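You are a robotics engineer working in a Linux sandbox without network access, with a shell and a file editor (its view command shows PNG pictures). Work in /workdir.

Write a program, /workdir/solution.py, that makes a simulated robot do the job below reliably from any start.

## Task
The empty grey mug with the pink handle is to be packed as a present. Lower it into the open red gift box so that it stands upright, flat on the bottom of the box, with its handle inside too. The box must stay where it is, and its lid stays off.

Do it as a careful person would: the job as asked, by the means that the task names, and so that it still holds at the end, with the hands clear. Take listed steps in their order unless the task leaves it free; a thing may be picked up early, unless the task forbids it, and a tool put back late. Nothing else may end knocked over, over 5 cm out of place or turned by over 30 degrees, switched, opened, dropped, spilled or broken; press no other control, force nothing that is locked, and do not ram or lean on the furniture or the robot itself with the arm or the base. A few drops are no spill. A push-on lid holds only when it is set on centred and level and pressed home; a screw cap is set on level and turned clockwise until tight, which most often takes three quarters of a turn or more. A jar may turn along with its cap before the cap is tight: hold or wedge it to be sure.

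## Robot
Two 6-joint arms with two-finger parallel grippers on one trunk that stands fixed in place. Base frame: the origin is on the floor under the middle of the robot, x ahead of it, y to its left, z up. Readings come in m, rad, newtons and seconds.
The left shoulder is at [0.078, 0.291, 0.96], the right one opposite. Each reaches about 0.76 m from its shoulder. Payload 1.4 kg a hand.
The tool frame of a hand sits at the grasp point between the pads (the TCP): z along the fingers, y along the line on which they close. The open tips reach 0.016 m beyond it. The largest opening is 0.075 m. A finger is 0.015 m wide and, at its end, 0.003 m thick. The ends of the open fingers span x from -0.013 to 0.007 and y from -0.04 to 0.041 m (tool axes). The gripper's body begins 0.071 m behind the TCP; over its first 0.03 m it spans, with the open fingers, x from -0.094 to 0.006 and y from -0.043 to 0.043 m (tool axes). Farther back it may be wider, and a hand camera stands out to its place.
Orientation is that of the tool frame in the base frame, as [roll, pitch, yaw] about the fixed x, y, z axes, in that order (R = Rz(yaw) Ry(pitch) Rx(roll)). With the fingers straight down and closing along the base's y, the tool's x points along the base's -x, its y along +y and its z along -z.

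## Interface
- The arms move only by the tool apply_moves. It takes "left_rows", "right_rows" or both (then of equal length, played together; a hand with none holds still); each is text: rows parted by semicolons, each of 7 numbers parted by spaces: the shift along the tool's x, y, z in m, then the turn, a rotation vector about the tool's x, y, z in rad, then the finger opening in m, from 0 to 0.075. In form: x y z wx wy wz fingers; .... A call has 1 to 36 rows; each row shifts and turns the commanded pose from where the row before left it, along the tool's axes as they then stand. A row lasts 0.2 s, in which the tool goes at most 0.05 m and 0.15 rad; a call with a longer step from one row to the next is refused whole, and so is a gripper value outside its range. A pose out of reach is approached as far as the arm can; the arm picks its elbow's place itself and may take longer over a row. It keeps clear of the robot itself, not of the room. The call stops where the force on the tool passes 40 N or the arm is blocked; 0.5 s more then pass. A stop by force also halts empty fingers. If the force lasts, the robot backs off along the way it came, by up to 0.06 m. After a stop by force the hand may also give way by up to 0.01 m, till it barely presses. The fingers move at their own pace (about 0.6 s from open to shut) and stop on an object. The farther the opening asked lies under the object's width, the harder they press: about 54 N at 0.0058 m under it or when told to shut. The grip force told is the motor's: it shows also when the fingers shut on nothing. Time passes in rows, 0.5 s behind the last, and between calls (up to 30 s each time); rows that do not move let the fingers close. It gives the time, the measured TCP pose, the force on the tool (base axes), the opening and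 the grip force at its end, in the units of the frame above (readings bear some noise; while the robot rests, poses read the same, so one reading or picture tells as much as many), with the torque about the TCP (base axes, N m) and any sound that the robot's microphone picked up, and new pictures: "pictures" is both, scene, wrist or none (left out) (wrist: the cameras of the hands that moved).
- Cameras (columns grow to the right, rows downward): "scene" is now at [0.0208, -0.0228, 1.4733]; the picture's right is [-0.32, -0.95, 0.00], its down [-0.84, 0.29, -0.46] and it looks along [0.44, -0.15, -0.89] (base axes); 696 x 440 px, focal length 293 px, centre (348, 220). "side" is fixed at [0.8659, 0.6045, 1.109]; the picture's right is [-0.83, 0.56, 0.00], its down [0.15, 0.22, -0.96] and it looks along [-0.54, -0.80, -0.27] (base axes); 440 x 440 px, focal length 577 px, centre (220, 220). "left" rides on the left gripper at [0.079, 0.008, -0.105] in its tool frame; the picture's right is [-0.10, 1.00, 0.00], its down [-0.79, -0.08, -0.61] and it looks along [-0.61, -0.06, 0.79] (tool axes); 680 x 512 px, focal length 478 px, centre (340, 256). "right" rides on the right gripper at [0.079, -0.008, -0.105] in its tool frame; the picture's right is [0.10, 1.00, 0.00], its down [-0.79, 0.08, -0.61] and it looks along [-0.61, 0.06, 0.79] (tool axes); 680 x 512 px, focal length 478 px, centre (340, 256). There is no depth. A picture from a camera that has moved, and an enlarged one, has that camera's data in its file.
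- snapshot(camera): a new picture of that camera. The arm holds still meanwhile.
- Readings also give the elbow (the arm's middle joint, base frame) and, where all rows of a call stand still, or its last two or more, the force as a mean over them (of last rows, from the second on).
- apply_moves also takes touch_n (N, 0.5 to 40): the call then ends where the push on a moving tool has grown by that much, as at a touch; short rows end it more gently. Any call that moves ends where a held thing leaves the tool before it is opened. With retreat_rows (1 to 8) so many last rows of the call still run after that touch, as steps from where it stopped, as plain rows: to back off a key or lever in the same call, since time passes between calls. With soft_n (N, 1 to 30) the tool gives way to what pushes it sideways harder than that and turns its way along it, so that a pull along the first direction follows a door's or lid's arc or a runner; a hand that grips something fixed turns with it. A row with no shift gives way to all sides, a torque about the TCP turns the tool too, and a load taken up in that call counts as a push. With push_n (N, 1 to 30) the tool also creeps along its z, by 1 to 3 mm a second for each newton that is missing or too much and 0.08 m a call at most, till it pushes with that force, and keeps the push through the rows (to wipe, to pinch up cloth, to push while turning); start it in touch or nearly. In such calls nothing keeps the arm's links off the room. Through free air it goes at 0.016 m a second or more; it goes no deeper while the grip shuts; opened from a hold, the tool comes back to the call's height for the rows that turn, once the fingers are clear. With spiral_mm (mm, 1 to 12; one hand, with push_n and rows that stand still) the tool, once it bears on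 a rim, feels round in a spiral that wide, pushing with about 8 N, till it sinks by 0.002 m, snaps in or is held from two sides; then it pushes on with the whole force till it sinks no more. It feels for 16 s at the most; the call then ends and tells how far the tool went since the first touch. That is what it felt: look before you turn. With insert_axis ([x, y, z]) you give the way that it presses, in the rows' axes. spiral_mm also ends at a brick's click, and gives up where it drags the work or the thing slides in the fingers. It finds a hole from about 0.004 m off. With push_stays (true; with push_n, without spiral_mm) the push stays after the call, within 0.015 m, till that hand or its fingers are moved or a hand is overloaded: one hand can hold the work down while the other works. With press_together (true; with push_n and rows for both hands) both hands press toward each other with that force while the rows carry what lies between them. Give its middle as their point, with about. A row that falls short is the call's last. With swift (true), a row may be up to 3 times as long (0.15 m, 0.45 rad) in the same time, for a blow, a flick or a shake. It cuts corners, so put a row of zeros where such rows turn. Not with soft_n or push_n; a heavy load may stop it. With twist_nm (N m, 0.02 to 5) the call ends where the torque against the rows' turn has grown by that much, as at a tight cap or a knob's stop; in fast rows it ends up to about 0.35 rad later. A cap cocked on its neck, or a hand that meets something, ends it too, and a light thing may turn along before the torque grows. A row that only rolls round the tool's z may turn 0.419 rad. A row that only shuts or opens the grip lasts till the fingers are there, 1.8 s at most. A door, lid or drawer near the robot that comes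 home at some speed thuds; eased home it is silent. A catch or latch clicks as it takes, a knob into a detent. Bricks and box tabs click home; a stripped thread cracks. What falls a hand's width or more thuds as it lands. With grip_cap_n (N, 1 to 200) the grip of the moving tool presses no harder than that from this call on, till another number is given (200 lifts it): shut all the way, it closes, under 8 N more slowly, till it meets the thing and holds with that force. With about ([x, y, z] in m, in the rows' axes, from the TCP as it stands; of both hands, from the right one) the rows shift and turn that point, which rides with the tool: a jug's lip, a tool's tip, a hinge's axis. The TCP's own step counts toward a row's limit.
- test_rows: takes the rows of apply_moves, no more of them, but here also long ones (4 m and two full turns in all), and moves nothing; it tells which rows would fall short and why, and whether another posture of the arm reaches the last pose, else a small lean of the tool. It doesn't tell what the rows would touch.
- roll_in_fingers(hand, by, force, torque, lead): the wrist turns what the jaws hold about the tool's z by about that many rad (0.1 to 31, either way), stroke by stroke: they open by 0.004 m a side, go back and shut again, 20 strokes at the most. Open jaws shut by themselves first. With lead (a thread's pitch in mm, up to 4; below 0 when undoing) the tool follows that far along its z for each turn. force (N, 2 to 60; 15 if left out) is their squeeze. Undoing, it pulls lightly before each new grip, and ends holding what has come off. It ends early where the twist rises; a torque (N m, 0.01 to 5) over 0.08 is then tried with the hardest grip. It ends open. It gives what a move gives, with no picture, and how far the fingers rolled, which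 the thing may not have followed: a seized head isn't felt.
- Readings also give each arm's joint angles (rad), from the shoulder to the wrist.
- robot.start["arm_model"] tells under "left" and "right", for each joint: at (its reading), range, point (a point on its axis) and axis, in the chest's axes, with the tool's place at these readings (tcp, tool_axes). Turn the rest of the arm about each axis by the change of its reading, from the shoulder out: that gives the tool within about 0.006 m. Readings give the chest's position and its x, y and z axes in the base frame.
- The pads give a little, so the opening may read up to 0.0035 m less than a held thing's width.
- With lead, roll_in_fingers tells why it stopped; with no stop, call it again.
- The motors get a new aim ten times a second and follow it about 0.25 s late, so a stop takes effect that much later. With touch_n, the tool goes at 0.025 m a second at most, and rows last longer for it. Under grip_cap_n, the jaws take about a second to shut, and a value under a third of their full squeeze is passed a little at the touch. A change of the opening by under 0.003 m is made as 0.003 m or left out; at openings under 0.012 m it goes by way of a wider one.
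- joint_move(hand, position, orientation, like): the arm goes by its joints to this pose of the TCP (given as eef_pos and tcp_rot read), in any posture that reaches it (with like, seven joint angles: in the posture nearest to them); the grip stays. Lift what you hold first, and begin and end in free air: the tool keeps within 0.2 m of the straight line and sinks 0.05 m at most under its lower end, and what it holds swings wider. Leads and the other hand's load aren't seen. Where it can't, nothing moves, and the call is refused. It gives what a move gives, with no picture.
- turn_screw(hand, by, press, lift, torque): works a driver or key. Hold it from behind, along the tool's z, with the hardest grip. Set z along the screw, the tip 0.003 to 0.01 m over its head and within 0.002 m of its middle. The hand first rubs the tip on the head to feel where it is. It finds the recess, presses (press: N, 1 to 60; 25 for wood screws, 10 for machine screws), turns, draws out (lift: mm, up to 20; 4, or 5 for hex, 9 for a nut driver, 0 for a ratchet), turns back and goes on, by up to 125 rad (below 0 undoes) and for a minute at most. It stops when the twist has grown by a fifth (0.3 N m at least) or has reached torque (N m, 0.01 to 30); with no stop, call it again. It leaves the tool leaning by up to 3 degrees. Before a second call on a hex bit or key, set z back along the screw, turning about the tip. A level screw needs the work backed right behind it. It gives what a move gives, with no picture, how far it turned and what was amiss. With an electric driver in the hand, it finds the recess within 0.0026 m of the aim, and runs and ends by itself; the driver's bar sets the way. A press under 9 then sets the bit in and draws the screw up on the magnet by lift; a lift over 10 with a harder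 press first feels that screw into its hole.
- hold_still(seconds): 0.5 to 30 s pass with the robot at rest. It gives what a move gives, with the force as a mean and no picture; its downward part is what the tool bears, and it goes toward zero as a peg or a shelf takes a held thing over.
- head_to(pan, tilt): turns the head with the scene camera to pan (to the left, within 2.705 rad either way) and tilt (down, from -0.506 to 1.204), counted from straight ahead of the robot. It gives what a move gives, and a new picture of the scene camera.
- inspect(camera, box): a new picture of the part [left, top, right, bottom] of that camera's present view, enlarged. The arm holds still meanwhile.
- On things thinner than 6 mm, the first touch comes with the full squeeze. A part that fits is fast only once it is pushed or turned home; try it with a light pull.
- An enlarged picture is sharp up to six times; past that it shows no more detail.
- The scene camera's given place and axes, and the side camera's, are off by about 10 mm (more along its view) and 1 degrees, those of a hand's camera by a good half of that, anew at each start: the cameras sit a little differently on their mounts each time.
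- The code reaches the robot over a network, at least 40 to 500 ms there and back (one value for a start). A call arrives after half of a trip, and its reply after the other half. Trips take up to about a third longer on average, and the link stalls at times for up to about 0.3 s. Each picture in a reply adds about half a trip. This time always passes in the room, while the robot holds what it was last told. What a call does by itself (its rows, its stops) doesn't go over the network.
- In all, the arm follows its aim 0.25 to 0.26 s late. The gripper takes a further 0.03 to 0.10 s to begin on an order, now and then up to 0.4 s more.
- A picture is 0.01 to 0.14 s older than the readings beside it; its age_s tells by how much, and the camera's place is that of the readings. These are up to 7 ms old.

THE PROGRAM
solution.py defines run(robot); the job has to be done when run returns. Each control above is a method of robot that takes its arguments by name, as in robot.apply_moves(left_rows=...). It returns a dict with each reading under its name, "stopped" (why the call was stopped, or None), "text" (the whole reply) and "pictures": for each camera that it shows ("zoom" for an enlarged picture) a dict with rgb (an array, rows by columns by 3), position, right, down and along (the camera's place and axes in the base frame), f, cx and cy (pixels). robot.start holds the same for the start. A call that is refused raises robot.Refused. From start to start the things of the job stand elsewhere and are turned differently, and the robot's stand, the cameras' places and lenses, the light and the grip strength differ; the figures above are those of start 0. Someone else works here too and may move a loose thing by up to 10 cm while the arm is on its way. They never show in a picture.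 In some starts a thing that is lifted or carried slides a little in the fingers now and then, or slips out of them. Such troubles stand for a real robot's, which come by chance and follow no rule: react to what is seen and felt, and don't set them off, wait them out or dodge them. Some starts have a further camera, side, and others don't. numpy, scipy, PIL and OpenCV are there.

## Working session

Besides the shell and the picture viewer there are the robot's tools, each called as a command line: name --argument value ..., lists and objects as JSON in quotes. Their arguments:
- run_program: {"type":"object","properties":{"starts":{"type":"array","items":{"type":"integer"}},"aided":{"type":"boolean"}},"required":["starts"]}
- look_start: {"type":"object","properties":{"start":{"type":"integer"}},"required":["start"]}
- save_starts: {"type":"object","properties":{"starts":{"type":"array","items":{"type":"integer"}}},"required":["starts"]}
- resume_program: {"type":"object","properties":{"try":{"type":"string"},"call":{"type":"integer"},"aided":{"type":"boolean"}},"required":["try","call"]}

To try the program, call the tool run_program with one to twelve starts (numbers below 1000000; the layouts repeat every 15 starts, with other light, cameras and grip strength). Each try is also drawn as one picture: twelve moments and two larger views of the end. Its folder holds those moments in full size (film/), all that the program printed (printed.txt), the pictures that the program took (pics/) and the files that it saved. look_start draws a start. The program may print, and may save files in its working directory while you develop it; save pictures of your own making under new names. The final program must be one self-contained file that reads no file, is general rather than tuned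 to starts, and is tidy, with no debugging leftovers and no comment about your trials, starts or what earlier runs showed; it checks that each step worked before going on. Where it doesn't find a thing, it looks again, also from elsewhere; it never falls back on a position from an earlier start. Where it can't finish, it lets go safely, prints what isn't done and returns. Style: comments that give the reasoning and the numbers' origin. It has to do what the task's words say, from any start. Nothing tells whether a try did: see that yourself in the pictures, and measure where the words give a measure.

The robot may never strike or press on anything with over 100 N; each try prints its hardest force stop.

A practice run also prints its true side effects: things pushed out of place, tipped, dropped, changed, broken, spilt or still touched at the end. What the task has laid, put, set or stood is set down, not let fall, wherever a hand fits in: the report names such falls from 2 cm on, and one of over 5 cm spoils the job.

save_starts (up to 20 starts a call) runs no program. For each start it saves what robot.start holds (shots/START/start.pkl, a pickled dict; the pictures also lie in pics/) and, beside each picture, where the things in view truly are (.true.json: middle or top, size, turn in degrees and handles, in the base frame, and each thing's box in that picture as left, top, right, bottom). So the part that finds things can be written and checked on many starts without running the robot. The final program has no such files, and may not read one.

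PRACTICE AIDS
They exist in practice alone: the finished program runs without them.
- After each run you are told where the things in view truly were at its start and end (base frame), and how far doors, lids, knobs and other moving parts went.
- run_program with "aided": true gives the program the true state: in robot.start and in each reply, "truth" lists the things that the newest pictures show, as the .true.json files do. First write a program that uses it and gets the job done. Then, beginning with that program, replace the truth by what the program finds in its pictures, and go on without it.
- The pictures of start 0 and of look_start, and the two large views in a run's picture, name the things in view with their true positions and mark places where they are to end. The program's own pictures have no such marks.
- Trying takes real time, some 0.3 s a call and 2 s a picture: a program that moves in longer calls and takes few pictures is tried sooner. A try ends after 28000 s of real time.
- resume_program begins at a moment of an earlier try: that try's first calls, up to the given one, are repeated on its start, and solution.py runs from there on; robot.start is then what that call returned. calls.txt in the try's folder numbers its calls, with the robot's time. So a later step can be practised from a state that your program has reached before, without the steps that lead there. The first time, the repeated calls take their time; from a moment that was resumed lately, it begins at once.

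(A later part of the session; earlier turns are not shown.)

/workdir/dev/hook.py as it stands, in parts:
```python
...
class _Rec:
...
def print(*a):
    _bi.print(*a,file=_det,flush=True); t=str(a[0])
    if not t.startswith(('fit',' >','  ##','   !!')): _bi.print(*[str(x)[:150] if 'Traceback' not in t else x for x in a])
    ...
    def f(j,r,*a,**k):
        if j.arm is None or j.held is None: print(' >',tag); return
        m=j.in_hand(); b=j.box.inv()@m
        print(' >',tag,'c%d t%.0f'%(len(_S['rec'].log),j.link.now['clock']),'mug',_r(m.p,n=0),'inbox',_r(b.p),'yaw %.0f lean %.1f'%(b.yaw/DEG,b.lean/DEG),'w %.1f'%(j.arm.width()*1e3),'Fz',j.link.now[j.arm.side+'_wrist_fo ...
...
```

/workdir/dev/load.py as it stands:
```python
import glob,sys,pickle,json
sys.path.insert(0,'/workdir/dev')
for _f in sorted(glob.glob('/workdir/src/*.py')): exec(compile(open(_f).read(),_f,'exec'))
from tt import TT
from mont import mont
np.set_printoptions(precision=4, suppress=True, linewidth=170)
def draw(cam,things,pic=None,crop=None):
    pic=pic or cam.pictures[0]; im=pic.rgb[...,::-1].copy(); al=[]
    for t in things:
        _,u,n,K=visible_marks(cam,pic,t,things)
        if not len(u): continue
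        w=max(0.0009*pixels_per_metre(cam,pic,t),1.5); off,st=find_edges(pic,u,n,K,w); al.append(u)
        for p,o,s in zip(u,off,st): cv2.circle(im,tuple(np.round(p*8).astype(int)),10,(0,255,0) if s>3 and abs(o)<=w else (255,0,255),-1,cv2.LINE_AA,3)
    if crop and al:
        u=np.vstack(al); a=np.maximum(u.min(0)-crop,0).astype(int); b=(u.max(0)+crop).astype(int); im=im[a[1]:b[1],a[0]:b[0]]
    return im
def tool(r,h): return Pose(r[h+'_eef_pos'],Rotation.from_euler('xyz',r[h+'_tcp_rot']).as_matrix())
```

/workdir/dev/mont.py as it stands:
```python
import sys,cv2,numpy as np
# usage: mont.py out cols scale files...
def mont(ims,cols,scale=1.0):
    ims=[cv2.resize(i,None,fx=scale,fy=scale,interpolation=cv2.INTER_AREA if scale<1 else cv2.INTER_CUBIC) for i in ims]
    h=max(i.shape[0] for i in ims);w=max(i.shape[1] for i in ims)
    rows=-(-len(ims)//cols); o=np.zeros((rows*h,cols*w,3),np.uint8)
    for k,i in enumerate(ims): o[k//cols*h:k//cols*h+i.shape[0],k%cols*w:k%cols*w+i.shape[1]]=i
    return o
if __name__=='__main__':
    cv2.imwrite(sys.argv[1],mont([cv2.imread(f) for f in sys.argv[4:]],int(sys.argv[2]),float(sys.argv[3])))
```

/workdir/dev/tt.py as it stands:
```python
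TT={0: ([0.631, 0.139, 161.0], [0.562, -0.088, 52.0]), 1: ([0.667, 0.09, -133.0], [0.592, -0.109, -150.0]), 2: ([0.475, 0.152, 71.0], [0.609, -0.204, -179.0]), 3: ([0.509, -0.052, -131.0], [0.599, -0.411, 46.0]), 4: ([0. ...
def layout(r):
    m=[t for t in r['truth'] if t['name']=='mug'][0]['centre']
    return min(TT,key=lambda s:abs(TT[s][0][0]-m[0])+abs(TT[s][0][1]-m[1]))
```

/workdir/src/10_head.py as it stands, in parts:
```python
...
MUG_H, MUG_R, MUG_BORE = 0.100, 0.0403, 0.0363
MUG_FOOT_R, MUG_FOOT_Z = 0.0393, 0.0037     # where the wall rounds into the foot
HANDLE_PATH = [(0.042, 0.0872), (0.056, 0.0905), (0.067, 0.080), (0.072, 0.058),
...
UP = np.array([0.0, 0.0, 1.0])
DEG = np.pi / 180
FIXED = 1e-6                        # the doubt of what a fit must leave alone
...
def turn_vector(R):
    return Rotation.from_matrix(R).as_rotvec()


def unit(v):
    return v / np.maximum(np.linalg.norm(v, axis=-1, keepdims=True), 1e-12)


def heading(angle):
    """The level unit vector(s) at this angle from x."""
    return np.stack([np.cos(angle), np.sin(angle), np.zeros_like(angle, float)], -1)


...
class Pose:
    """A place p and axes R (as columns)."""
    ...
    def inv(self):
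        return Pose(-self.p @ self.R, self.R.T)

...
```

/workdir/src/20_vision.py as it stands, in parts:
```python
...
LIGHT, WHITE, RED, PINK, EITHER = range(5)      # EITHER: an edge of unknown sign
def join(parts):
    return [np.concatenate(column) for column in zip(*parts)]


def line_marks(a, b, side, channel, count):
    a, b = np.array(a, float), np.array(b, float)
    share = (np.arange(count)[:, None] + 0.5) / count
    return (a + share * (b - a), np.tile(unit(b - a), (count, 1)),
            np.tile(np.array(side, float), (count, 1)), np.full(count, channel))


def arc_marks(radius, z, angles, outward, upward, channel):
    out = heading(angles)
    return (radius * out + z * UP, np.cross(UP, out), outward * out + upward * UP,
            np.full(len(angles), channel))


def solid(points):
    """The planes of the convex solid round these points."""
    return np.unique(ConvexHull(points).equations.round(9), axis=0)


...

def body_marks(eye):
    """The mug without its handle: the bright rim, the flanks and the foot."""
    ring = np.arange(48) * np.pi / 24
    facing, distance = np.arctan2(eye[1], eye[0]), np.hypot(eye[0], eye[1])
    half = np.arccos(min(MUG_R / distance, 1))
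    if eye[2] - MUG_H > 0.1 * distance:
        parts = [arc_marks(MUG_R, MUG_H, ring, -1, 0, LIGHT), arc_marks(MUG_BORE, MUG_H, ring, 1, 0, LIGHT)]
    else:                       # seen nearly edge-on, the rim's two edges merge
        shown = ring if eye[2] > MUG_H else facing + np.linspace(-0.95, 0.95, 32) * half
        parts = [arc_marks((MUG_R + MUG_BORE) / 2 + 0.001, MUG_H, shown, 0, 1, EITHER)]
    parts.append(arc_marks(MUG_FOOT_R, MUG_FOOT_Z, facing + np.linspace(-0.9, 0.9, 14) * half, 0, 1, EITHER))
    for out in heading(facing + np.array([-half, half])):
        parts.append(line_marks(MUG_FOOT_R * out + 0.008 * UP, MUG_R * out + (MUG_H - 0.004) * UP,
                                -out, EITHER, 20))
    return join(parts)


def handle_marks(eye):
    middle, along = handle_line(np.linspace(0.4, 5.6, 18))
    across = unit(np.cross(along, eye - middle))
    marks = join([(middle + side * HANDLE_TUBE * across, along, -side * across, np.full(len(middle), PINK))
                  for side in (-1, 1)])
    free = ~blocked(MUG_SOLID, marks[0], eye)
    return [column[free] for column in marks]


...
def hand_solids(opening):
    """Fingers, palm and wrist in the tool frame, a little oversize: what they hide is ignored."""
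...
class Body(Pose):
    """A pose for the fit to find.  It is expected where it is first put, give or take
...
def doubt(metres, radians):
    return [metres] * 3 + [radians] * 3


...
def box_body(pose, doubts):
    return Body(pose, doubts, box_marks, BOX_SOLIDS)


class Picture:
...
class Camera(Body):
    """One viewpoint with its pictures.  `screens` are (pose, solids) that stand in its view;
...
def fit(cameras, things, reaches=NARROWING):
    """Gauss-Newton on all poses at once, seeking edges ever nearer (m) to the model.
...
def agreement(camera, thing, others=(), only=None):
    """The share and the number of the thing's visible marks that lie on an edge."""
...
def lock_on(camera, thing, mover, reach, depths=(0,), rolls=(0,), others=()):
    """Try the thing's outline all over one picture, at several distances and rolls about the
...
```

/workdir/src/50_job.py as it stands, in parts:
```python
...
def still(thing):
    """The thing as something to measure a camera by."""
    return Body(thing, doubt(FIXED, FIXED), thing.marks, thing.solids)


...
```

View /tmp/a.png

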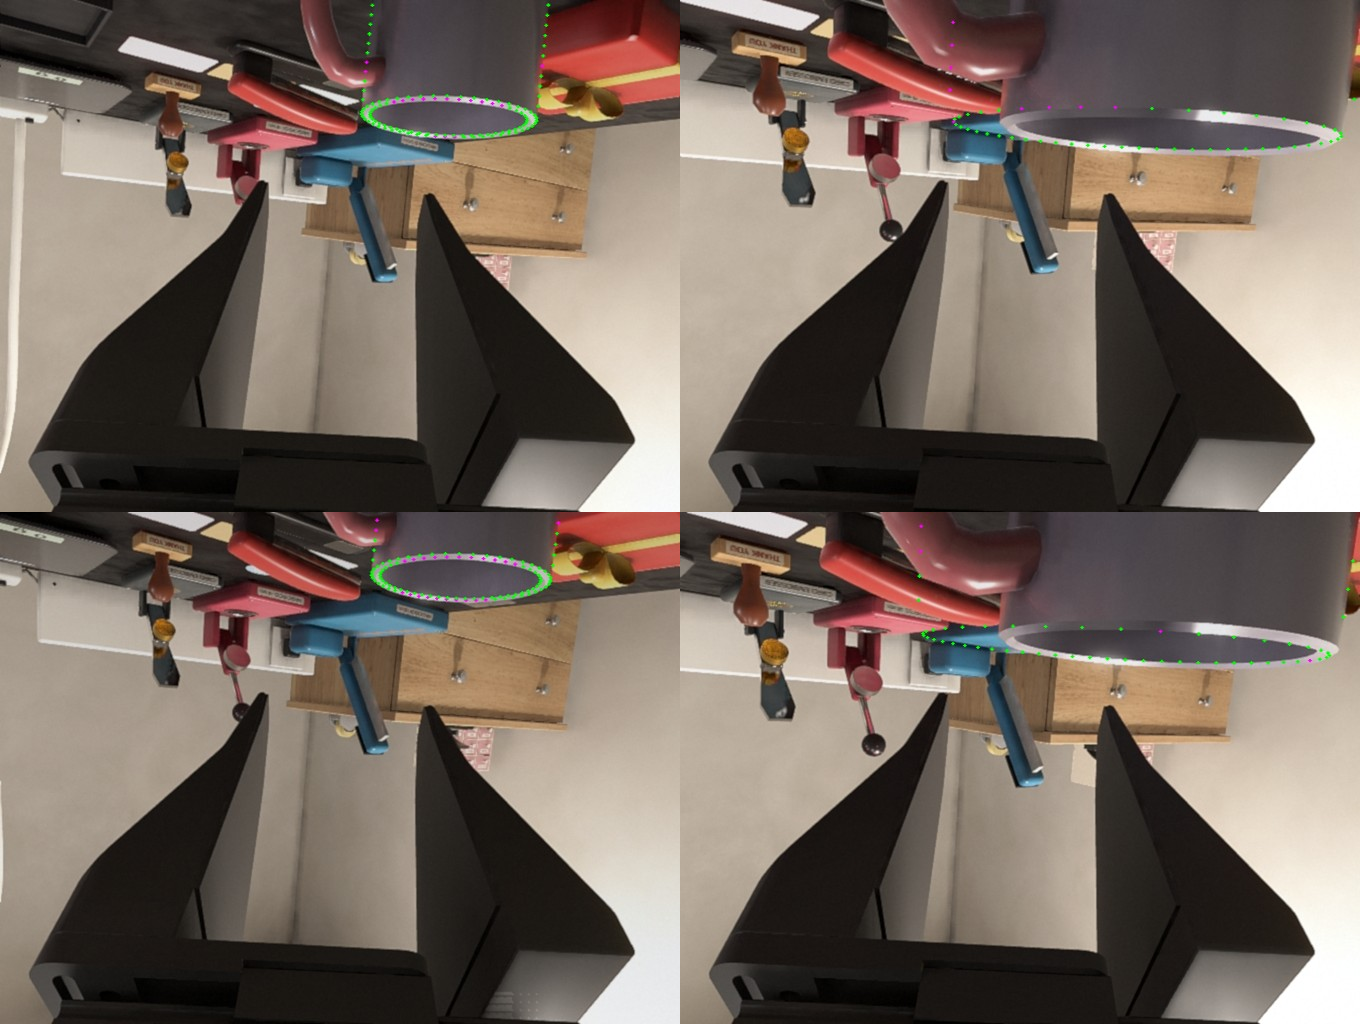

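```bash
cd /workdir; cat > dev/r1.py <<'E'
exec(open('dev/load.py').read())
start,log=pickle.load(open('runs/008_start6/log.pkl','rb'))
ims=[]
for c in (55,98):
    p=list(log[c-1][2]['pictures'].values())[0]['rgb'][60:200,300:680,::-1]
    ims.append(cv2.resize(p,None,fx=4,fy=4,interpolation=cv2.INTER_CUBIC))
cv2.imwrite('/tmp/a.png',np.vstack(ims))
E
python3 dev/r1.py
```

```text
(no output)
```

View /tmp/a.png

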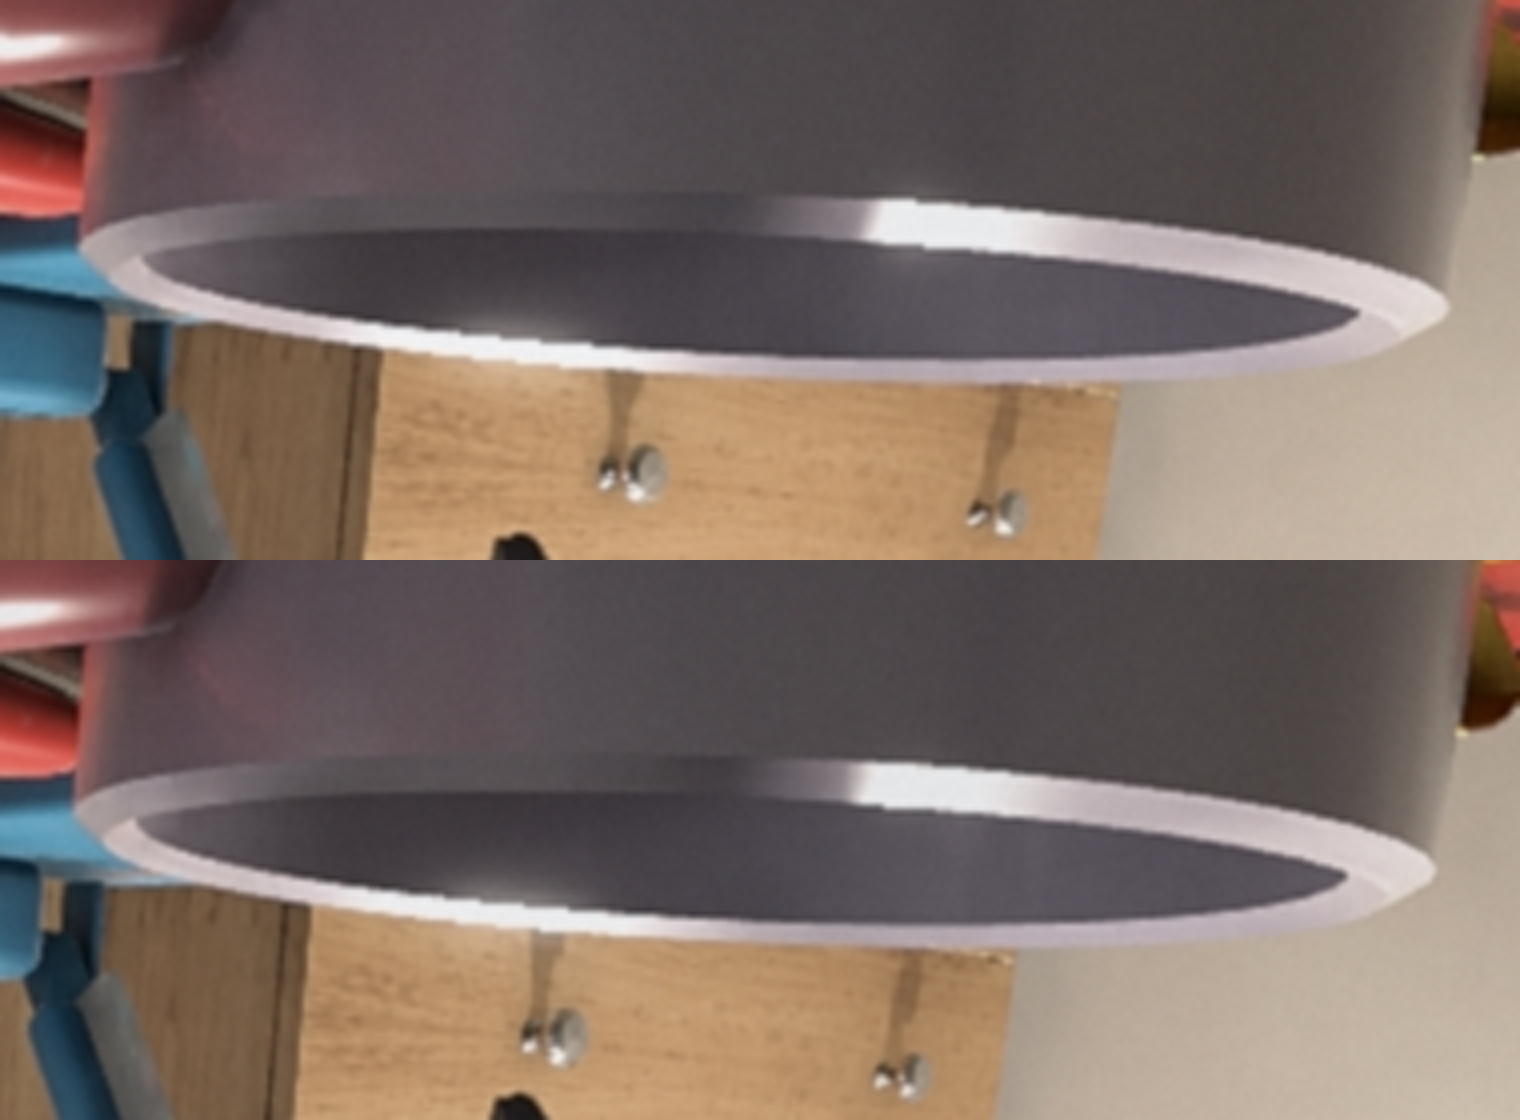

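```bash
cd /workdir; cp -r src dev/src_v1; python3 - <<'E'
import re
p='src/20_vision.py'; s=open(p).read()
a=s.index('def body_marks(eye):'); b=s.index('def handle_marks(eye):')
s=s[:a]+'''def rim_marks(eye):
    """The rim is a ridge, brighter than the walls: its band lies between the two corners
    of its cross-section that are farthest apart as the eye sees them."""
    out = heading(np.arange(48) * np.pi / 24)
    out = out[(eye[2] > MUG_H + 0.002) | (out @ eye > MUG_R)]
    along = np.cross(UP, out)
    corners = np.array([radius * out + z * UP for radius, z in MUG_RIM])
    across = unit(np.cross(along, eye - corners[1]))
    return join([(corners[(side * corners * across).sum(2).argmax(0), np.arange(len(out))],
                  along, -side * across, np.full(len(out), LIGHT)) for side in (-1, 1)])


def body_marks(eye):
    """The mug without its handle: rim, foot and flanks."""
    facing, half = np.arctan2(eye[1], eye[0]), np.arccos(min(MUG_R / np.hypot(eye[0], eye[1]), 1))
    out = heading(facing + np.linspace(-0.9, 0.9, 14) * half)
    foot = (MUG_FOOT_R * out + MUG_FOOT_Z * UP, np.cross(UP, out), np.tile(UP, (14, 1)), np.full(14, EITHER))
    flanks = [line_marks(MUG_FOOT_R * out + 0.008 * UP, MUG_R * out + (MUG_H - 0.004) * UP, -out, EITHER, 20)
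              for out in heading(facing + np.array([-half, half]))]
    return join([rim_marks(eye), foot] + flanks)


'''+s[b:]
a=s.index('def arc_marks('); b=s.index('def solid(')
s=s[:a]+s[b:]
open(p,'w').write(s)
p='src/10_head.py'; s=open(p).read()
s=s.replace("MUG_FOOT_R, MUG","MUG_RIM = [(MUG_R, 0.0987), (0.0383, MUG_H), (MUG_BORE, 0.0987)]     # its section (radius, z)\nMUG_FOOT_R, MUG",1)
open(p,'w').write(s)
E
cat > dev/r2.py <<'E'
exec(open('dev/load.py').read())
ims=[]
for run in sys.argv[1:]:
    start,log=pickle.load(open(run+'/log.pkl','rb')); fits=pickle.load(open(run+'/fits.pkl','rb'))
    mounts={h:Pose(*f[2][0][:2]) for h,f in zip(('left','right'),fits[:2])}
    k=0; corr=None
    for who,c,cams,things in fits:
        if who=='survey': k=0
        if who!='locate_hand': continue
        (h,d),=log[c-1][2]['pictures'].items(); pic=Picture(d); rd=tool(log[c-1][2],h)
        exp=Pose(*cams[0][2:4]) if k==0 else rd@corr
        cam=Camera(exp,doubt(0.012,4*DEG) if k==0 else doubt(0.005,1.5*DEG),[pic],own=(mounts[h].inv(),hand_solids(.045)))
        mug=Body(Pose(*things[0][:2]),doubt(FIXED,FIXED),body_marks); box=still(box_body(Pose(*things[1][:2]),doubt(1,1)))
        if k==0: lock_on(cam,mug,cam,0.05,depths=np.arange(-0.02, 0.021, 0.01), rolls=(-0.07, 0, 0.07),others=[box])
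        else: lock_on(cam,mug,cam,0.012,depths=np.arange(-0.012, 0.013, 0.004),others=[box])
        fit([cam],[mug,box])
        corr=rd.inv()@cam; tcp=cam@mounts[h].inv(); tcp0=exp@mounts[h].inv()
        print(run[-10:],c,k,'tilt %.0f'%(np.arccos(-tcp.R[2,2])/DEG),'%.2f/%d'%agreement(cam,mug,[box]),'rim %.2f'%agreement(cam,mug,[box],only=LIGHT)[0],'dtcp',np.round((tcp.p-tcp0.p)*1e3,1),np.round(turn_vector(cam.R@exp.R.T)/DEG,1),'sd',np.round(np.sqrt(np.diag(cam.covariance))*([1e3]*3+[57]*3),1))
        ims.append(draw(cam,[mug,box])[:300]); k+=1
for i,im in enumerate(ims): cv2.imwrite('/tmp/i%02d.png'%i,im)
print(len(ims))
E
rm -f /tmp/i??.png; python3 dev/r2.py runs/008_start{6,5,1,2,3} runs/007_start0
```

```text
Traceback (most recent call last):
  File "/workdir/dev/r2.py", line 10, in <module>
    (h,d),=log[c-1][2]['pictures'].items(); pic=Picture(d); rd=tool(log[c-1][2],h)
                                                               ~~~~^^^^^^^^^^^^^^^
  File "<string>", line 17, in tool
KeyError: 'left_eef_pos'
```

```bash
cd /workdir; cat >> dev/load.py <<'E'
def now_at(start,log,c):
    n=dict(start)
    for _,_,r in log[:c]: n.update(r)
    return n
E
sed -i 's/rd=tool(log\[c-1\]\[2\],h)/rd=tool(now_at(start,log,c),h)/' dev/r2.py; rm -f /tmp/i??.png; python3 dev/r2.py runs/008_start{6,5,1,2,3} runs/007_start0
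```

```text
008_start6 14 0 tilt 31 0.93/112 rim 0.93 dtcp [-12.8   3.3 -12.5] [-1.5  6.2  0.2] sd [3.4 9.  0.7 0.1 0.2 2.4]
008_start6 16 1 tilt 37 0.86/96 rim 0.82 dtcp [-2.9 -1.6 -2.3] [-0.1 -0.2 -0.4] sd [1.4 2.6 0.4 0.2 0.2 1.2]
008_start6 53 0 tilt 56 0.97/114 rim 1.00 dtcp [ -5.7 -14.4 -18.7] [-3.9  3.4 -1.4] sd [6.9 6.8 0.6 0.1 0.1 2.3]
008_start6 55 1 tilt 60 0.90/95 rim 0.92 dtcp [-1.6 -1.9 -0.5] [0.1 0.1 0. ] sd [2.2 1.8 0.3 0.1 0.1 1.2]
008_start6 96 0 tilt 60 0.97/103 rim 1.00 dtcp [ -8.6 -15.7   1.2] [-1.1  0.3 -0.9] sd [7.4 6.4 0.7 0.1 0.1 2.3]
008_start6 98 1 tilt 60 0.91/97 rim 0.93 dtcp [-0.8 -2.2 -0.1] [ 0.2  0.1 -0.1] sd [2.3 1.7 0.3 0.1 0.1 1.2]
008_start6 139 0 tilt 58 0.93/104 rim 0.97 dtcp [ -8.8 -22.3   2.9] [-1.8  1.7 -1.6] sd [7.7 6.2 0.8 0.1 0.2 2.2]
008_start6 141 1 tilt 60 0.87/72 rim 0.90 dtcp [ 2.9 -5.  -0.6] [ 0.1 -0.  -0.7] sd [2.9 2.4 0.7 0.2 0.2 1.2]
008_start6 191 0 tilt 29 0.99/132 rim 1.00 dtcp [ 4.  -1.5  1.5] [-0.8 -0.1 -1.2] sd [0.6 0.9 0.5 0.1 0.1 0.2]
008_start6 193 1 tilt 29 0.97/110 rim 0.96 dtcp [-1.9  0.2 -2. ] [-0.  -0.2 -0.1] sd [1.6 2.3 0.4 0.1 0.2 1.2]
008_start5 11 0 tilt 55 0.98/115 rim 0.98 dtcp [-16.7  -2.9  -9.9] [-1.4  1.8  1.7] sd [5.9 7.8 0.6 0.1 0.1 2.3]
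008_start5 13 1 tilt 57 0.94/102 rim 0.94 dtcp [-1.4 -0.8 -0.8] [-0.2 -0.  -0. ] sd [1.6 2.4 0.3 0.1 0.1 1.2]
008_start5 29 0 tilt 60 0.96/105 rim 0.97 dtcp [ 0.8 -2.1  0.3] [-0.4 -0.3 -0.6] sd [0.5 1.1 0.5 0.1 0.1 0.3]
008_start5 31 1 tilt 60 0.89/98 rim 0.89 dtcp [-2.6  1.3 -0.6] [ 0.1 -0.   0.4] sd [2.1 2.  0.3 0.1 0.1 1.2]
008_start1 11 0 tilt 60 0.65/71 rim 0.64 dtcp [  1.4 -18.2 -10.9] [ 3.1 -2.2 -3.5] sd [1.  0.6 0.6 0.1 0.2 0.2]
008_start1 13 1 tilt 62 0.64/68 rim 0.70 dtcp [-13.4   4.2   2.6] [-2.1 -0.5 -1.3] sd [2.4 1.8 0.4 0.2 0.2 1.2]
008_start1 29 0 tilt 55 0.97/116 rim 0.99 dtcp [-7.7 24.5  6.4] [5.  2.4 2.1] sd [0.8 0.6 0.5 0.1 0.1 0.2]
008_start1 31 1 tilt 61 0.62/66 rim 0.58 dtcp [-7.2 -2.8  0.5] [-1.4  0.4 -2.8] sd [1.4 0.7 0.3 0.1 0.2 0.7]
008_start1 48 0 tilt 55 0.97/111 rim 0.97 dtcp [-2.8 18.3 -0.3] [-2.5  6.7  2.4] sd [6.3 7.3 0.6 0.1 0.1 2.4]
008_start1 50 1 tilt 61 0.80/78 rim 0.80 dtcp [-4.6 -3.2  2.7] [-0.  -0.2 -0.8] sd [2.  1.9 0.4 0.2 0.1 1.3]
008_start2 10 0 tilt 45 0.98/122 rim 0.99 dtcp [-14.8  -7.5  -0.1] [ 0.3 -0.6  0.8] sd [6.3 7.5 0.8 0.1 0.2 2.3]
008_start2 12 1 tilt 44 0.96/103 rim 0.96 dtcp [-3.9  1.2 -0.5] [ 0.  -0.2  0.4] sd [1.6 2.4 0.4 0.2 0.1 1.2]
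008_start3 10 0 tilt 40 0.96/119 rim 1.00 dtcp [ 8.3 -0.2  1.5] [-1.2 -0.5 -1.5] sd [7.4 5.7 0.6 0.1 0.1 2.5]
008_start3 12 1 tilt 40 0.93/99 rim 0.93 dtcp [-2.  1.  0.] [0.1 0.  0.3] sd [2.3 1.5 0.4 0.2 0.2 1.2]
008_start3 49 0 tilt 41 1.00/125 rim 1.00 dtcp [ 1.8 -0.7 -0.9] [ 0.1 -0.3 -0.5] sd [7.1 6.3 0.6 0.1 0.1 2.4]
008_start3 51 1 tilt 40 0.93/99 rim 0.92 dtcp [-1.8  0.8 -0.1] [0.1 0.  0.3] sd [2.2 1.6 0.4 0.2 0.2 1.2]
008_start3 90 0 tilt 40 0.99/124 rim 1.00 dtcp [ 1.6 -1.  -1.2] [-0.1 -0.2 -0.5] sd [7.1 6.2 0.6 0.1 0.1 2.4]
008_start3 92 1 tilt 40 0.93/99 rim 0.92 dtcp [-1.6  1.  -0.3] [0.1 0.1 0.2] sd [2.2 1.6 0.4 0.2 0.2 1.2]
008_start3 128 0 tilt 40 0.98/122 rim 1.00 dtcp [ 1.2 -0.9 -1.3] [-0.1 -0.1 -0.4] sd [7.2 6.2 0.6 0.1 0.1 2.4]
008_start3 130 1 tilt 40 0.92/97 rim 0.91 dtcp [-1.8  0.9  0. ] [ 0.2 -0.   0.3] sd [2.3 1.6 0.4 0.2 0.2 1.2]
008_start3 166 0 tilt 40 0.98/123 rim 1.00 dtcp [ 1.2 -0.6 -1.5] [ 0.1 -0.  -0.3] sd [6.6 6.8 0.6 0.1 0.1 2.4]
008_start3 168 1 tilt 40 0.93/98 rim 0.93 dtcp [-1.   0.8  0.5] [ 0.2 -0.1  0.2] sd [2.2 1.8 0.4 0.2 0.2 1.2]
008_start3 204 0 tilt 40 0.97/121 rim 1.00 dtcp [ 0.9 -0.9 -0.9] [ 0.1 -0.2 -0.3] sd [6.1 7.2 0.6 0.1 0.1 2.4]
008_start3 206 1 tilt 40 0.94/100 rim 0.94 dtcp [-1.4  0.6 -0.2] [0.1 0.1 0.2] sd [2.  1.9 0.4 0.2 0.2 1.2]
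007_start0 10 0 tilt 55 0.95/102 rim 0.98 dtcp [-10.2  -4.6  -5.1] [ 1.3  0.9 -0.6] sd [0.6 0.3 0.4 0.1 0.1 0.1]
007_start0 12 1 tilt 56 0.89/86 rim 0.92 dtcp [-0.   2.6 -0.6] [0.3 0.1 0.1] sd [0.4 0.2 0.3 0.  0.1 0.1]
36
```

```bash
cd /workdir; python3 dev/mont.py /tmp/a.png 2 1.2 /tmp/i14.png /tmp/i15.png /tmp/i16.png /tmp/i17.png /tmp/i18.png /tmp/i19.png /tmp/i06.png /tmp/i07.png; grep -v "^fit" runs/008_start1/printed.txt | cut -c1-200 | head -40
```

```text
 > survey packed False ('mug', [0.667, 0.09, 0.8], -133.0, 0, 0.75)
 > plan cost 16.1 left side 1 tilt 60 swing -20 handle -76 play 9.3
 > staging cost 25.9 left tilt 56 to [695.4, 89.2, 750.4] -94
  ## take trouble: the fingers don't get down over the mug's wall
Starting over: the fingers don't get down over the mug's wall.
 > survey packed False ('mug', [0.613, 0.133, 0.8], -136.0, 0, 0.75)
 > plan cost 16.2 left side 1 tilt 60 swing -32 handle -69 play 9.8
 > no staging
 > take c36 t47 mug [599.0, 145.0, 750.0] inbox [155.6, 200.7, 0.9] yaw -148 lean 0.0 w 9.2 Fz 1.8 spare 62 ('mug', [0.618, 0.13, 0.805], -131.0, 5, 0.749) ('box', [0.592, -0.109, 0.798], -150.0, 0, 0
   !! 38 apply_moves stopped in row 6 (left hand): the held thing left the tool; the commanded pose is now the measured one ['stopped in row 6 (left hand): the held thing left the tool; the commanded 
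  ## lift trouble: the left arm was stopped (stopped in row 6 (left hand): the held thing left the tool; the commanded pose is now the measured one)
Starting over: the left arm was stopped (stopped in row 6 (left hand): the held thing left the tool; the commanded pose is now the measured one).
 > survey packed False ('mug', [0.64, 0.15, 0.8], -126.0, 0, 0.75)
 > plan cost 19.5 left side 1 tilt 60 swing -12 handle -82 play 8.9
 > staging cost 19.3 left tilt 48 to [653.4, 133.0, 750.5] -90
 > take c56 t74 mug [623.0, 163.0, 750.0] inbox [186.0, 204.0, 0.9] yaw -138 lean 0.0 w 8.6 Fz 2.4 spare 99 ('mug', [0.639, 0.152, 0.801], -130.0, 2, 0.75) ('box', [0.592, -0.109, 0.798], -150.0, 0, 0
 > lift c61 t81 mug [623.0, 161.0, 873.0] inbox [184.5, 203.0, 123.6] yaw -138 lean 0.2 w 7.8 Fz -4.0 spare 68 ('mug', [0.641, 0.15, 0.922], -129.0, 3, 0.87) ('box', [0.592, -0.109, 0.798], -150.0, 0,
 > carry c64 t86 mug [563.0, -99.0, 870.0] inbox [1.6, 8.7, 120.8] yaw -131 lean 0.3 w 7.8 Fz -6.2 spare 21 off [0.9, 1.6, -1.4] ('mug', [0.581, -0.11, 0.917], -120.0, 1, 0.867) ('box', [0.592, -0.109
 > steer c74 t96 mug [561.0, -99.0, 867.0] inbox [-0.6, 9.5, 117.0] yaw -131 lean 0.6 w 7.8 Fz -6.0 spare 22 off [-1.3, 1.2, -5.2] ('mug', [0.577, -0.118, 0.917], -120.0, 1, 0.866) ('box', [0.592, -0.
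 > steer c79 t98 mug [561.0, -102.0, 854.0] inbox [-1.5, 7.3, 104.1] yaw -131 lean 0.1 w 7.8 Fz -3.9 spare 27 off [-1.0, -1.2, -0.1] ('mug', [0.577, -0.12, 0.906], -120.0, 1, 0.855) ('box', [0.592, -0
 > steer c86 t104 mug [562.0, -101.0, 814.0] inbox [-0.3, 7.2, 64.3] yaw -131 lean 0.2 w 7.8 Fz -2.3 spare 37 off [0.1, -0.6, 0.3] ('mug', [0.578, -0.12, 0.867], -120.0, 1, 0.816) ('box', [0.592, -0.1
 > steer c92 t109 mug [562.0, -100.0, 776.0] inbox [-0.2, 8.0, 26.1] yaw -131 lean 0.2 w 7.3 Fz -0.4 spare 44 off [-0.3, 0.1, 0.1] ('mug', [0.581, -0.119, 0.825], -119.0, 3, 0.772) ('box', [0.592, -0.
 > let_go c102 t118 mug [560.0, -99.0, 795.0] inbox [-0.8, 10.1, 45.6] yaw -131 lean 1.0 w 19.4 Fz -3.2 spare 32 ('mug', [0.586, -0.121, 0.804], -117.0, 0, 0.754) ('box', [0.592, -0.109, 0.799], -150.
 > set_down c102 t118 mug [560.0, -99.0, 795.0] inbox [-0.8, 10.1, 45.6] yaw -131 lean 1.0 w 19.4 Fz -3.2 spare 32 off [-1.9, 1.6, 41.6] ('mug', [0.586, -0.121, 0.804], -117.0, 0, 0.754) ('box', [0.59
 > survey packed True ('mug', [0.586, -0.121, 0.804], -117.0, 0, 0.754)
The mug stands in the box.
calls 108 cpu 7
```

View /tmp/a.png

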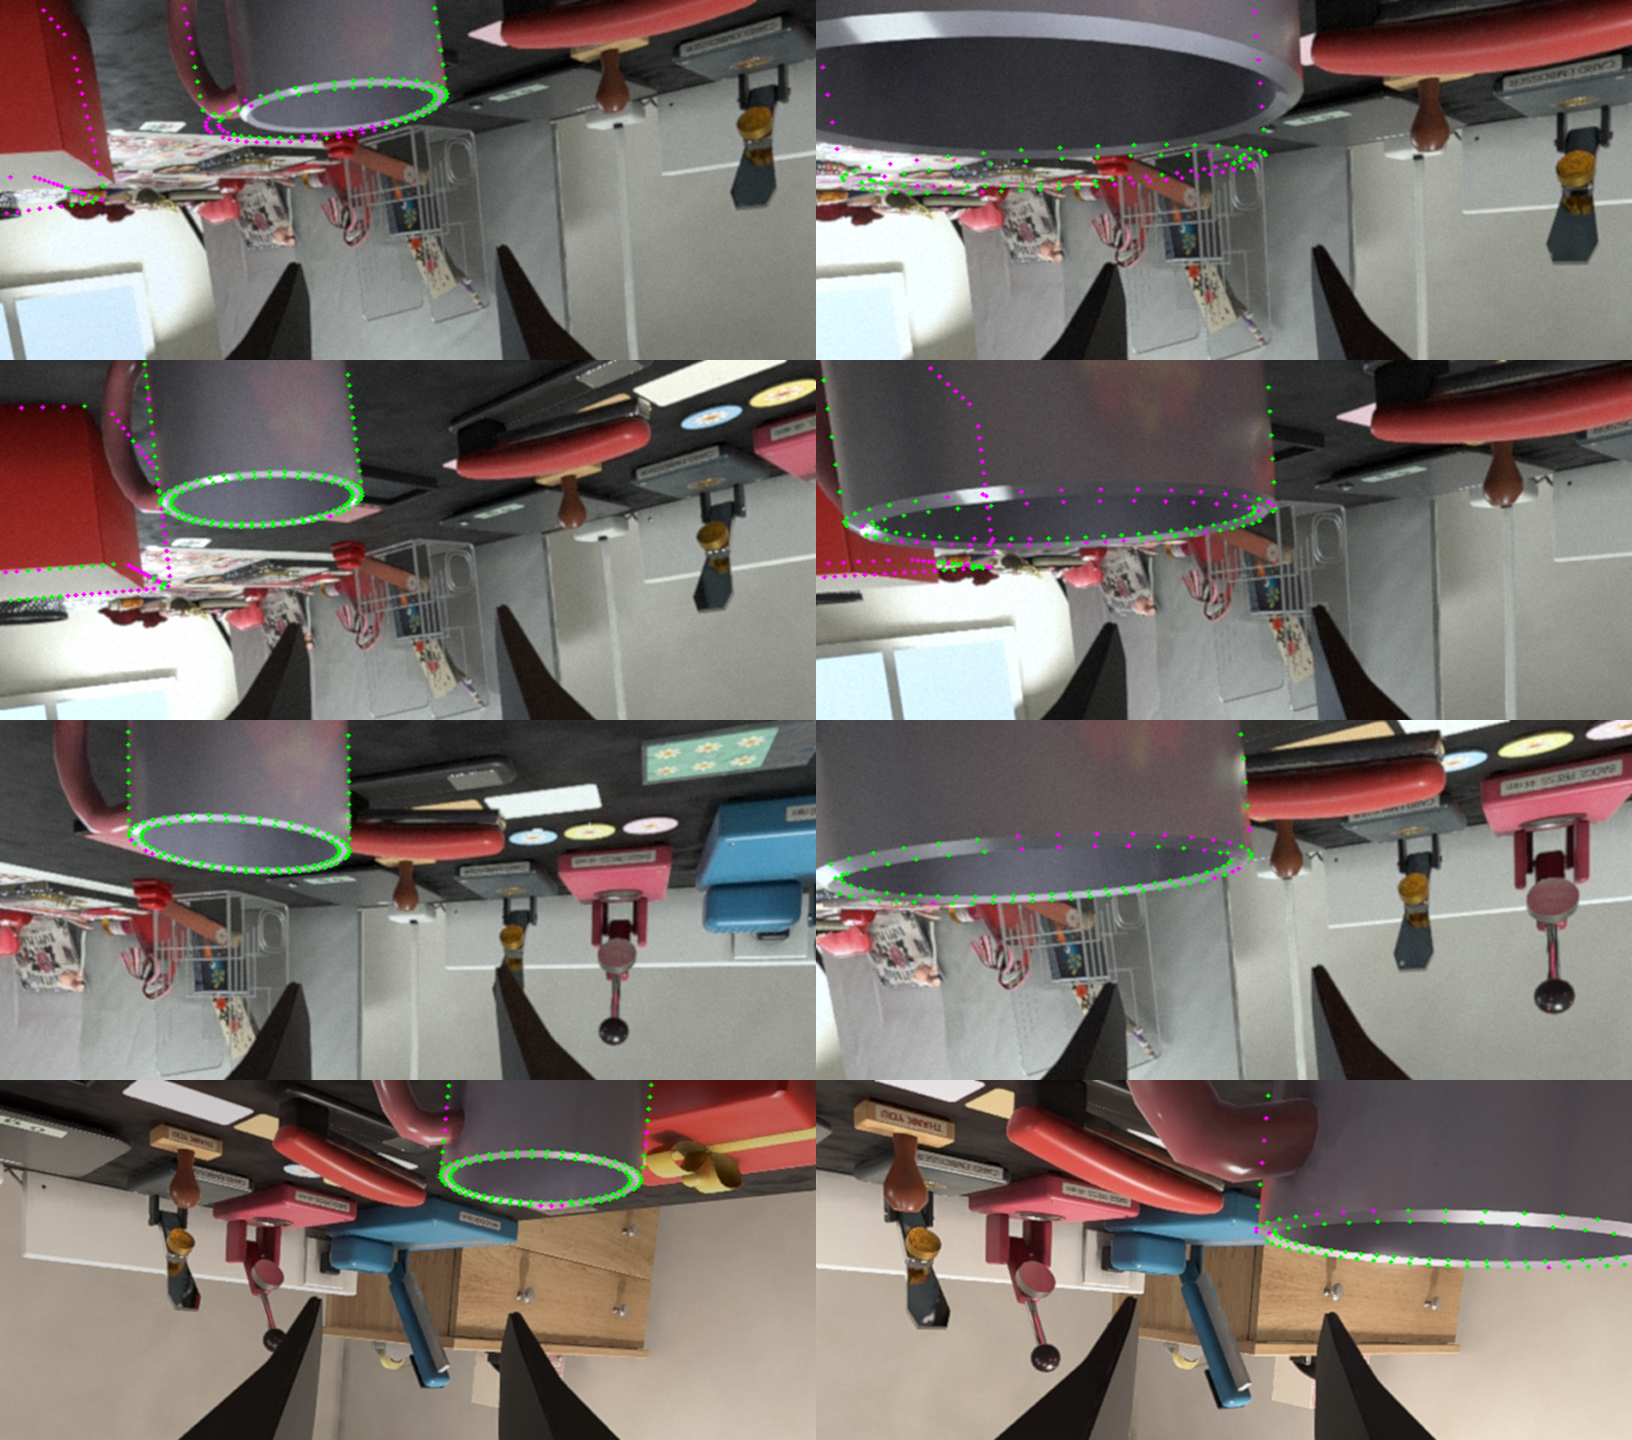

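```bash
cd /workdir; cat > dev/tr.py <<'E'
exec(open('dev/load.py').read())
start,log=pickle.load(open(sys.argv[1]+'/log.pkl','rb')); a,b=int(sys.argv[2]),int(sys.argv[3]); h=sys.argv[4]
for c in range(a,b+1):
    n,k,r=log[c-1]; N=now_at(start,log,c)
    t=[(t['name'][-3:],t['centre'],t['yaw'],t['tilt'],t['foot_top_z'][0]) for t in r.get('truth',[]) if t['name'] in('mug','gift box') and 'centre' in t]
    print(c,n,k.get('camera',''),len(k.get(h+'_rows','').split(';')),'t%.1f'%N['clock'],N[h+'_eef_pos'],N[h+'_wrist_force'],N[h+'_grip_width'],t)
E
python3 dev/tr.py runs/008_start1 4 40 left | cut -c1-230; grep "^fit" runs/008_start1/printed.txt | head -12 | cut -c1-200
```

```text
4 snapshot right 1 t6.1 [0.2294, 0.4495, 1.0009] [-1.7, -2.8, -1.6] 0.0751 [('mug', [0.667, 0.09, 0.8], -133.0, 0, 0.75)]
5 head_to  1 t7.3 [0.2295, 0.4496, 1.001] [-1.8, -1.8, -2.4] 0.0751 [('mug', [0.667, 0.09, 0.8], -133.0, 0, 0.75)]
6 inspect scene 1 t7.3 [0.2295, 0.4496, 1.001] [-1.8, -1.8, -2.4] 0.0751 [('mug', [0.667, 0.09, 0.8], -133.0, 0, 0.75)]
7 inspect scene 1 t7.3 [0.2295, 0.4496, 1.001] [-1.8, -1.8, -2.4] 0.0751 [('mug', [0.667, 0.09, 0.8], -133.0, 0, 0.75)]
8 inspect scene 1 t7.3 [0.2295, 0.4496, 1.001] [-1.8, -1.8, -2.4] 0.0751 [('mug', [0.667, 0.09, 0.8], -133.0, 0, 0.75)]
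9 apply_moves  22 t14.1 [0.6023, 0.19, 0.9211] [-1.2, 1.1, 2.1] 0.0451 [('mug', [0.667, 0.09, 0.8], -133.0, 0, 0.75), ('box', [0.592, -0.109, 0.798], -150.0, 0, 0.75)]
10 inspect scene 1 t14.1 [0.6023, 0.19, 0.9211] [-1.2, 1.1, 2.1] 0.0451 [('mug', [0.667, 0.09, 0.8], -133.0, 0, 0.75), ('box', [0.592, -0.109, 0.798], -150.0, 0, 0.75)]
11 snapshot left 1 t14.1 [0.6023, 0.19, 0.9211] [-1.2, 1.1, 2.1] 0.0451 [('mug', [0.667, 0.09, 0.8], -133.0, 0, 0.75), ('box', [0.592, -0.109, 0.798], -150.0, 0, 0.75)]
12 apply_moves  8 t16.5 [0.6782, 0.1402, 0.8908] [-12.1, 3.1, 0.5] 0.0451 [('mug', [0.627, 0.13, 0.8], -138.0, 0, 0.75), ('box', [0.592, -0.109, 0.798], -150.0, 0, 0.75)]
13 snapshot left 1 t16.5 [0.6782, 0.1402, 0.8908] [-12.1, 3.1, 0.5] 0.0451 [('mug', [0.627, 0.13, 0.8], -138.0, 0, 0.75), ('box', [0.592, -0.109, 0.798], -150.0, 0, 0.75)]
14 apply_moves  4 t17.9 [0.6849, 0.1493, 0.8921] [-8.7, 1.0, 0.0] 0.0451 [('mug', [0.627, 0.13, 0.8], -138.0, 0, 0.75), ('box', [0.592, -0.109, 0.798], -150.0, 0, 0.75)]
15 apply_moves  1 t18.7 [0.6863, 0.1519, 0.893] [-4.5, 0.7, 0.1] 0.0451 [('mug', [0.627, 0.13, 0.8], -138.0, 0, 0.75), ('box', [0.592, -0.109, 0.798], -150.0, 0, 0.75)]
16 apply_moves  5 t20.3 [0.6911, 0.1501, 0.8632] [1.3, 0.2, 3.8] 0.0451 [('mug', [0.627, 0.13, 0.8], -138.0, 0, 0.75), ('box', [0.592, -0.109, 0.798], -150.0, 0, 0.75)]
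17 apply_moves  2 t21.4 [0.6927, 0.1494, 0.861] [-10.0, 2.3, 4.5] 0.0451 [('mug', [0.627, 0.13, 0.8], -138.0, 0, 0.75), ('box', [0.592, -0.109, 0.798], -150.0, 0, 0.75)]
18 apply_moves  2 t22.4 [0.6925, 0.1492, 0.8608] [-1.4, 0.5, 4.7] 0.0448 [('mug', [0.627, 0.13, 0.8], -138.0, 0, 0.75), ('box', [0.592, -0.109, 0.798], -150.0, 0, 0.75)]
19 apply_moves  2 t23.4 [0.6927, 0.1497, 0.8601] [-10.2, 2.3, 4.5] 0.0448 [('mug', [0.627, 0.13, 0.8], -138.0, 0, 0.75), ('box', [0.592, -0.109, 0.798], -150.0, 0, 0.75)]
20 apply_moves  5 t25.0 [0.6791, 0.1516, 0.8655] [-10.8, 1.9, 0.9] 0.0451 [('mug', [0.619, 0.132, 0.8], -137.0, 0, 0.75), ('box', [0.592, -0.109, 0.798], -150.0, 0, 0.75)]
21 apply_moves  4 t26.4 [0.596, 0.1734, 0.9503] [6.7, -1.4, -0.6] 0.0451 [('mug', [0.613, 0.133, 0.8], -136.0, 0, 0.75), ('box', [0.592, -0.109, 0.798], -150.0, 0, 0.75)]
22 apply_moves  20 t30.9 [0.21, 0.4618, 1.0103] [-1.4, -2.6, -3.0] 0.0751 [('mug', [0.613, 0.133, 0.8], -136.0, 0, 0.75)]
23 head_to  1 t31.9 [0.2101, 0.4619, 1.0103] [-1.5, -2.4, -2.2] 0.0751 [('mug', [0.613, 0.133, 0.8], -136.0, 0, 0.75)]
24 inspect scene 1 t31.9 [0.2101, 0.4619, 1.0103] [-1.5, -2.4, -2.2] 0.0751 [('mug', [0.613, 0.133, 0.8], -136.0, 0, 0.75)]
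25 inspect scene 1 t31.9 [0.2101, 0.4619, 1.0103] [-1.5, -2.4, -2.2] 0.0751 [('mug', [0.613, 0.133, 0.8], -136.0, 0, 0.75)]
26 inspect scene 1 t31.9 [0.2101, 0.4619, 1.0103] [-1.5, -2.4, -2.2] 0.0751 [('mug', [0.613, 0.133, 0.8], -136.0, 0, 0.75)]
27 apply_moves  23 t38.6 [0.5763, 0.2638, 0.9231] [0.5, 1.4, 2.5] 0.0451 [('mug', [0.613, 0.133, 0.8], -136.0, 0, 0.75), ('box', [0.592, -0.109, 0.798], -150.0, 0, 0.75)]
28 inspect scene 1 t38.6 [0.5763, 0.2638, 0.9231] [0.5, 1.4, 2.5] 0.0451 [('mug', [0.613, 0.133, 0.8], -136.0, 0, 0.75), ('box', [0.592, -0.109, 0.798], -150.0, 0, 0.75)]
29 snapshot left 1 t38.6 [0.5763, 0.2638, 0.9231] [0.5, 1.4, 2.5] 0.0451 [('mug', [0.613, 0.133, 0.8], -136.0, 0, 0.75), ('box', [0.592, -0.109, 0.798], -150.0, 0, 0.75)]
30 apply_moves  8 t41.2 [0.6449, 0.1595, 0.8861] [-11.3, 0.5, 1.0] 0.0451 [('mug', [0.613, 0.133, 0.8], -136.0, 0, 0.75), ('box', [0.592, -0.109, 0.798], -150.0, 0, 0.75)]
31 snapshot left 1 t41.2 [0.6449, 0.1595, 0.8861] [-11.3, 0.5, 1.0] 0.0451 [('mug', [0.613, 0.133, 0.8], -136.0, 0, 0.75), ('box', [0.592, -0.109, 0.798], -150.0, 0, 0.75)]
32 apply_moves  4 t42.7 [0.6557, 0.1673, 0.8849] [-7.2, 0.3, -0.3] 0.0451 [('mug', [0.613, 0.133, 0.8], -136.0, 0, 0.75), ('box', [0.592, -0.109, 0.798], -150.0, 0, 0.75)]
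33 apply_moves  1 t43.4 [0.6568, 0.1701, 0.885] [-6.8, -1.4, 1.1] 0.0451 [('mug', [0.613, 0.133, 0.8], -136.0, 0, 0.75), ('box', [0.592, -0.109, 0.798], -150.0, 0, 0.75)]
34 apply_moves  5 t45.0 [0.657, 0.17, 0.848] [-7.2, -0.1, 1.7] 0.0451 [('mug', [0.613, 0.133, 0.8], -136.0, 0, 0.75), ('box', [0.592, -0.109, 0.798], -150.0, 0, 0.75)]
35 apply_moves  1 t45.8 [0.6571, 0.1699, 0.8436] [-5.4, 0.1, 2.1] 0.0451 [('mug', [0.613, 0.133, 0.8], -136.0, 0, 0.75), ('box', [0.592, -0.109, 0.798], -150.0, 0, 0.75)]
36 apply_moves  3 t47.1 [0.6576, 0.1704, 0.8433] [-3.7, -0.1, 1.8] 0.0092 [('mug', [0.618, 0.13, 0.805], -131.0, 5, 0.749), ('box', [0.592, -0.109, 0.798], -150.0, 0, 0.75)]
37 apply_moves  6 t48.9 [0.6548, 0.1715, 0.8483] [4.4, -0.5, -5.4] 0.0089 [('mug', [0.615, 0.13, 0.807], -130.0, 5, 0.752), ('box', [0.592, -0.109, 0.798], -150.0, 0, 0.75)]
38 apply_moves  8 t50.9 [0.6627, 0.1704, 0.9545] [-1.2, -0.7, -1.0] 0.0 [('mug', [0.64, 0.15, 0.8], -126.0, 0, 0.75), ('box', [0.592, -0.109, 0.798], -150.0, 0, 0.75)]
39 apply_moves  1 t51.9 [0.6627, 0.1705, 0.9546] [-1.4, -0.1, 0.1] 0.0189 [('mug', [0.64, 0.15, 0.8], -126.0, 0, 0.75), ('box', [0.592, -0.109, 0.798], -150.0, 0, 0.75)]
40 apply_moves  4 t53.2 [0.571, 0.1936, 1.0128] [4.4, 0.1, -0.1] 0.0189 [('mug', [0.64, 0.15, 0.8], -126.0, 0, 0.75), ('box', [0.592, -0.109, 0.798], -150.0, 0, 0.75)]
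fit001 c2 measure_mount | 0.92/92 | cam[-1.0, 1.0, 10.0] [0.1, -0.4, -0.1]
fit002 c4 measure_mount | 1.00/100 | cam[-8.0, -2.0, 3.0] [0.2, -0.4, -0.1]
fit003 c6 find_box | 1.00/124 p[570.2, -98.4, 764.4] y30 l0.6 d[-9.8, 5.6, 14.4]
fit004 c6 find_mug | 0.18/22 p[559.5, -75.1, 792.8] y30 l1.1 d[-10.7, 23.3, 24.5] | 1.00/113
fit005 c7 find_mug | 0.89/134 p[652.9, 111.9, 770.8] y-0 l0.9 d[-27.1, -3.1, 20.8] | 1.00/21
fit006 c7 survey | 1.00/145 p[565.4, -106.2, 749.6] y30 l0.0 d[-4.9, -7.8, -0.4] | 0.85/239 p[650.4, 104.2, 750.4] y-114 l0.0 d[-2.5, -7.6, 0.4] | cam[0.0, 1.0, -12.0] [-0.7, 0.4, 0.1]
fit007 c11 locate_hand | 0.66/73 | 0.33/16 | cam[7.0, -4.0, -8.0] [2.6, -2.1, -5.1]
fit008 c13 locate_hand | 0.87/48 | 0.00/0 | cam[-4.0, -10.0, -8.0] [-5.8, -1.5, -2.0]
fit009 c24 find_box | 1.00/124 p[570.3, -98.3, 764.2] y30 l0.6 d[4.9, 7.9, 14.6]
fit010 c24 find_mug | 0.15/19 p[563.6, -76.1, 789.1] y30 l1.5 d[-6.7, 22.2, 20.9] | 1.00/118
fit011 c25 find_mug | 0.90/135 p[600.8, 153.7, 771.5] y-0 l1.0 d[-29.2, -6.3, 21.5] | 0.00/0
fit012 c25 survey | 1.00/124 p[566.1, -106.8, 749.6] y30 l0.0 d[-4.2, -8.5, -0.4] | 0.87/170 p[598.7, 145.0, 750.5] y-117 l0.0 d[-2.1, -8.6, 0.5] | cam[0.0, 1.0, -14.0] [-0.8, 0.3, 0.1]
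```

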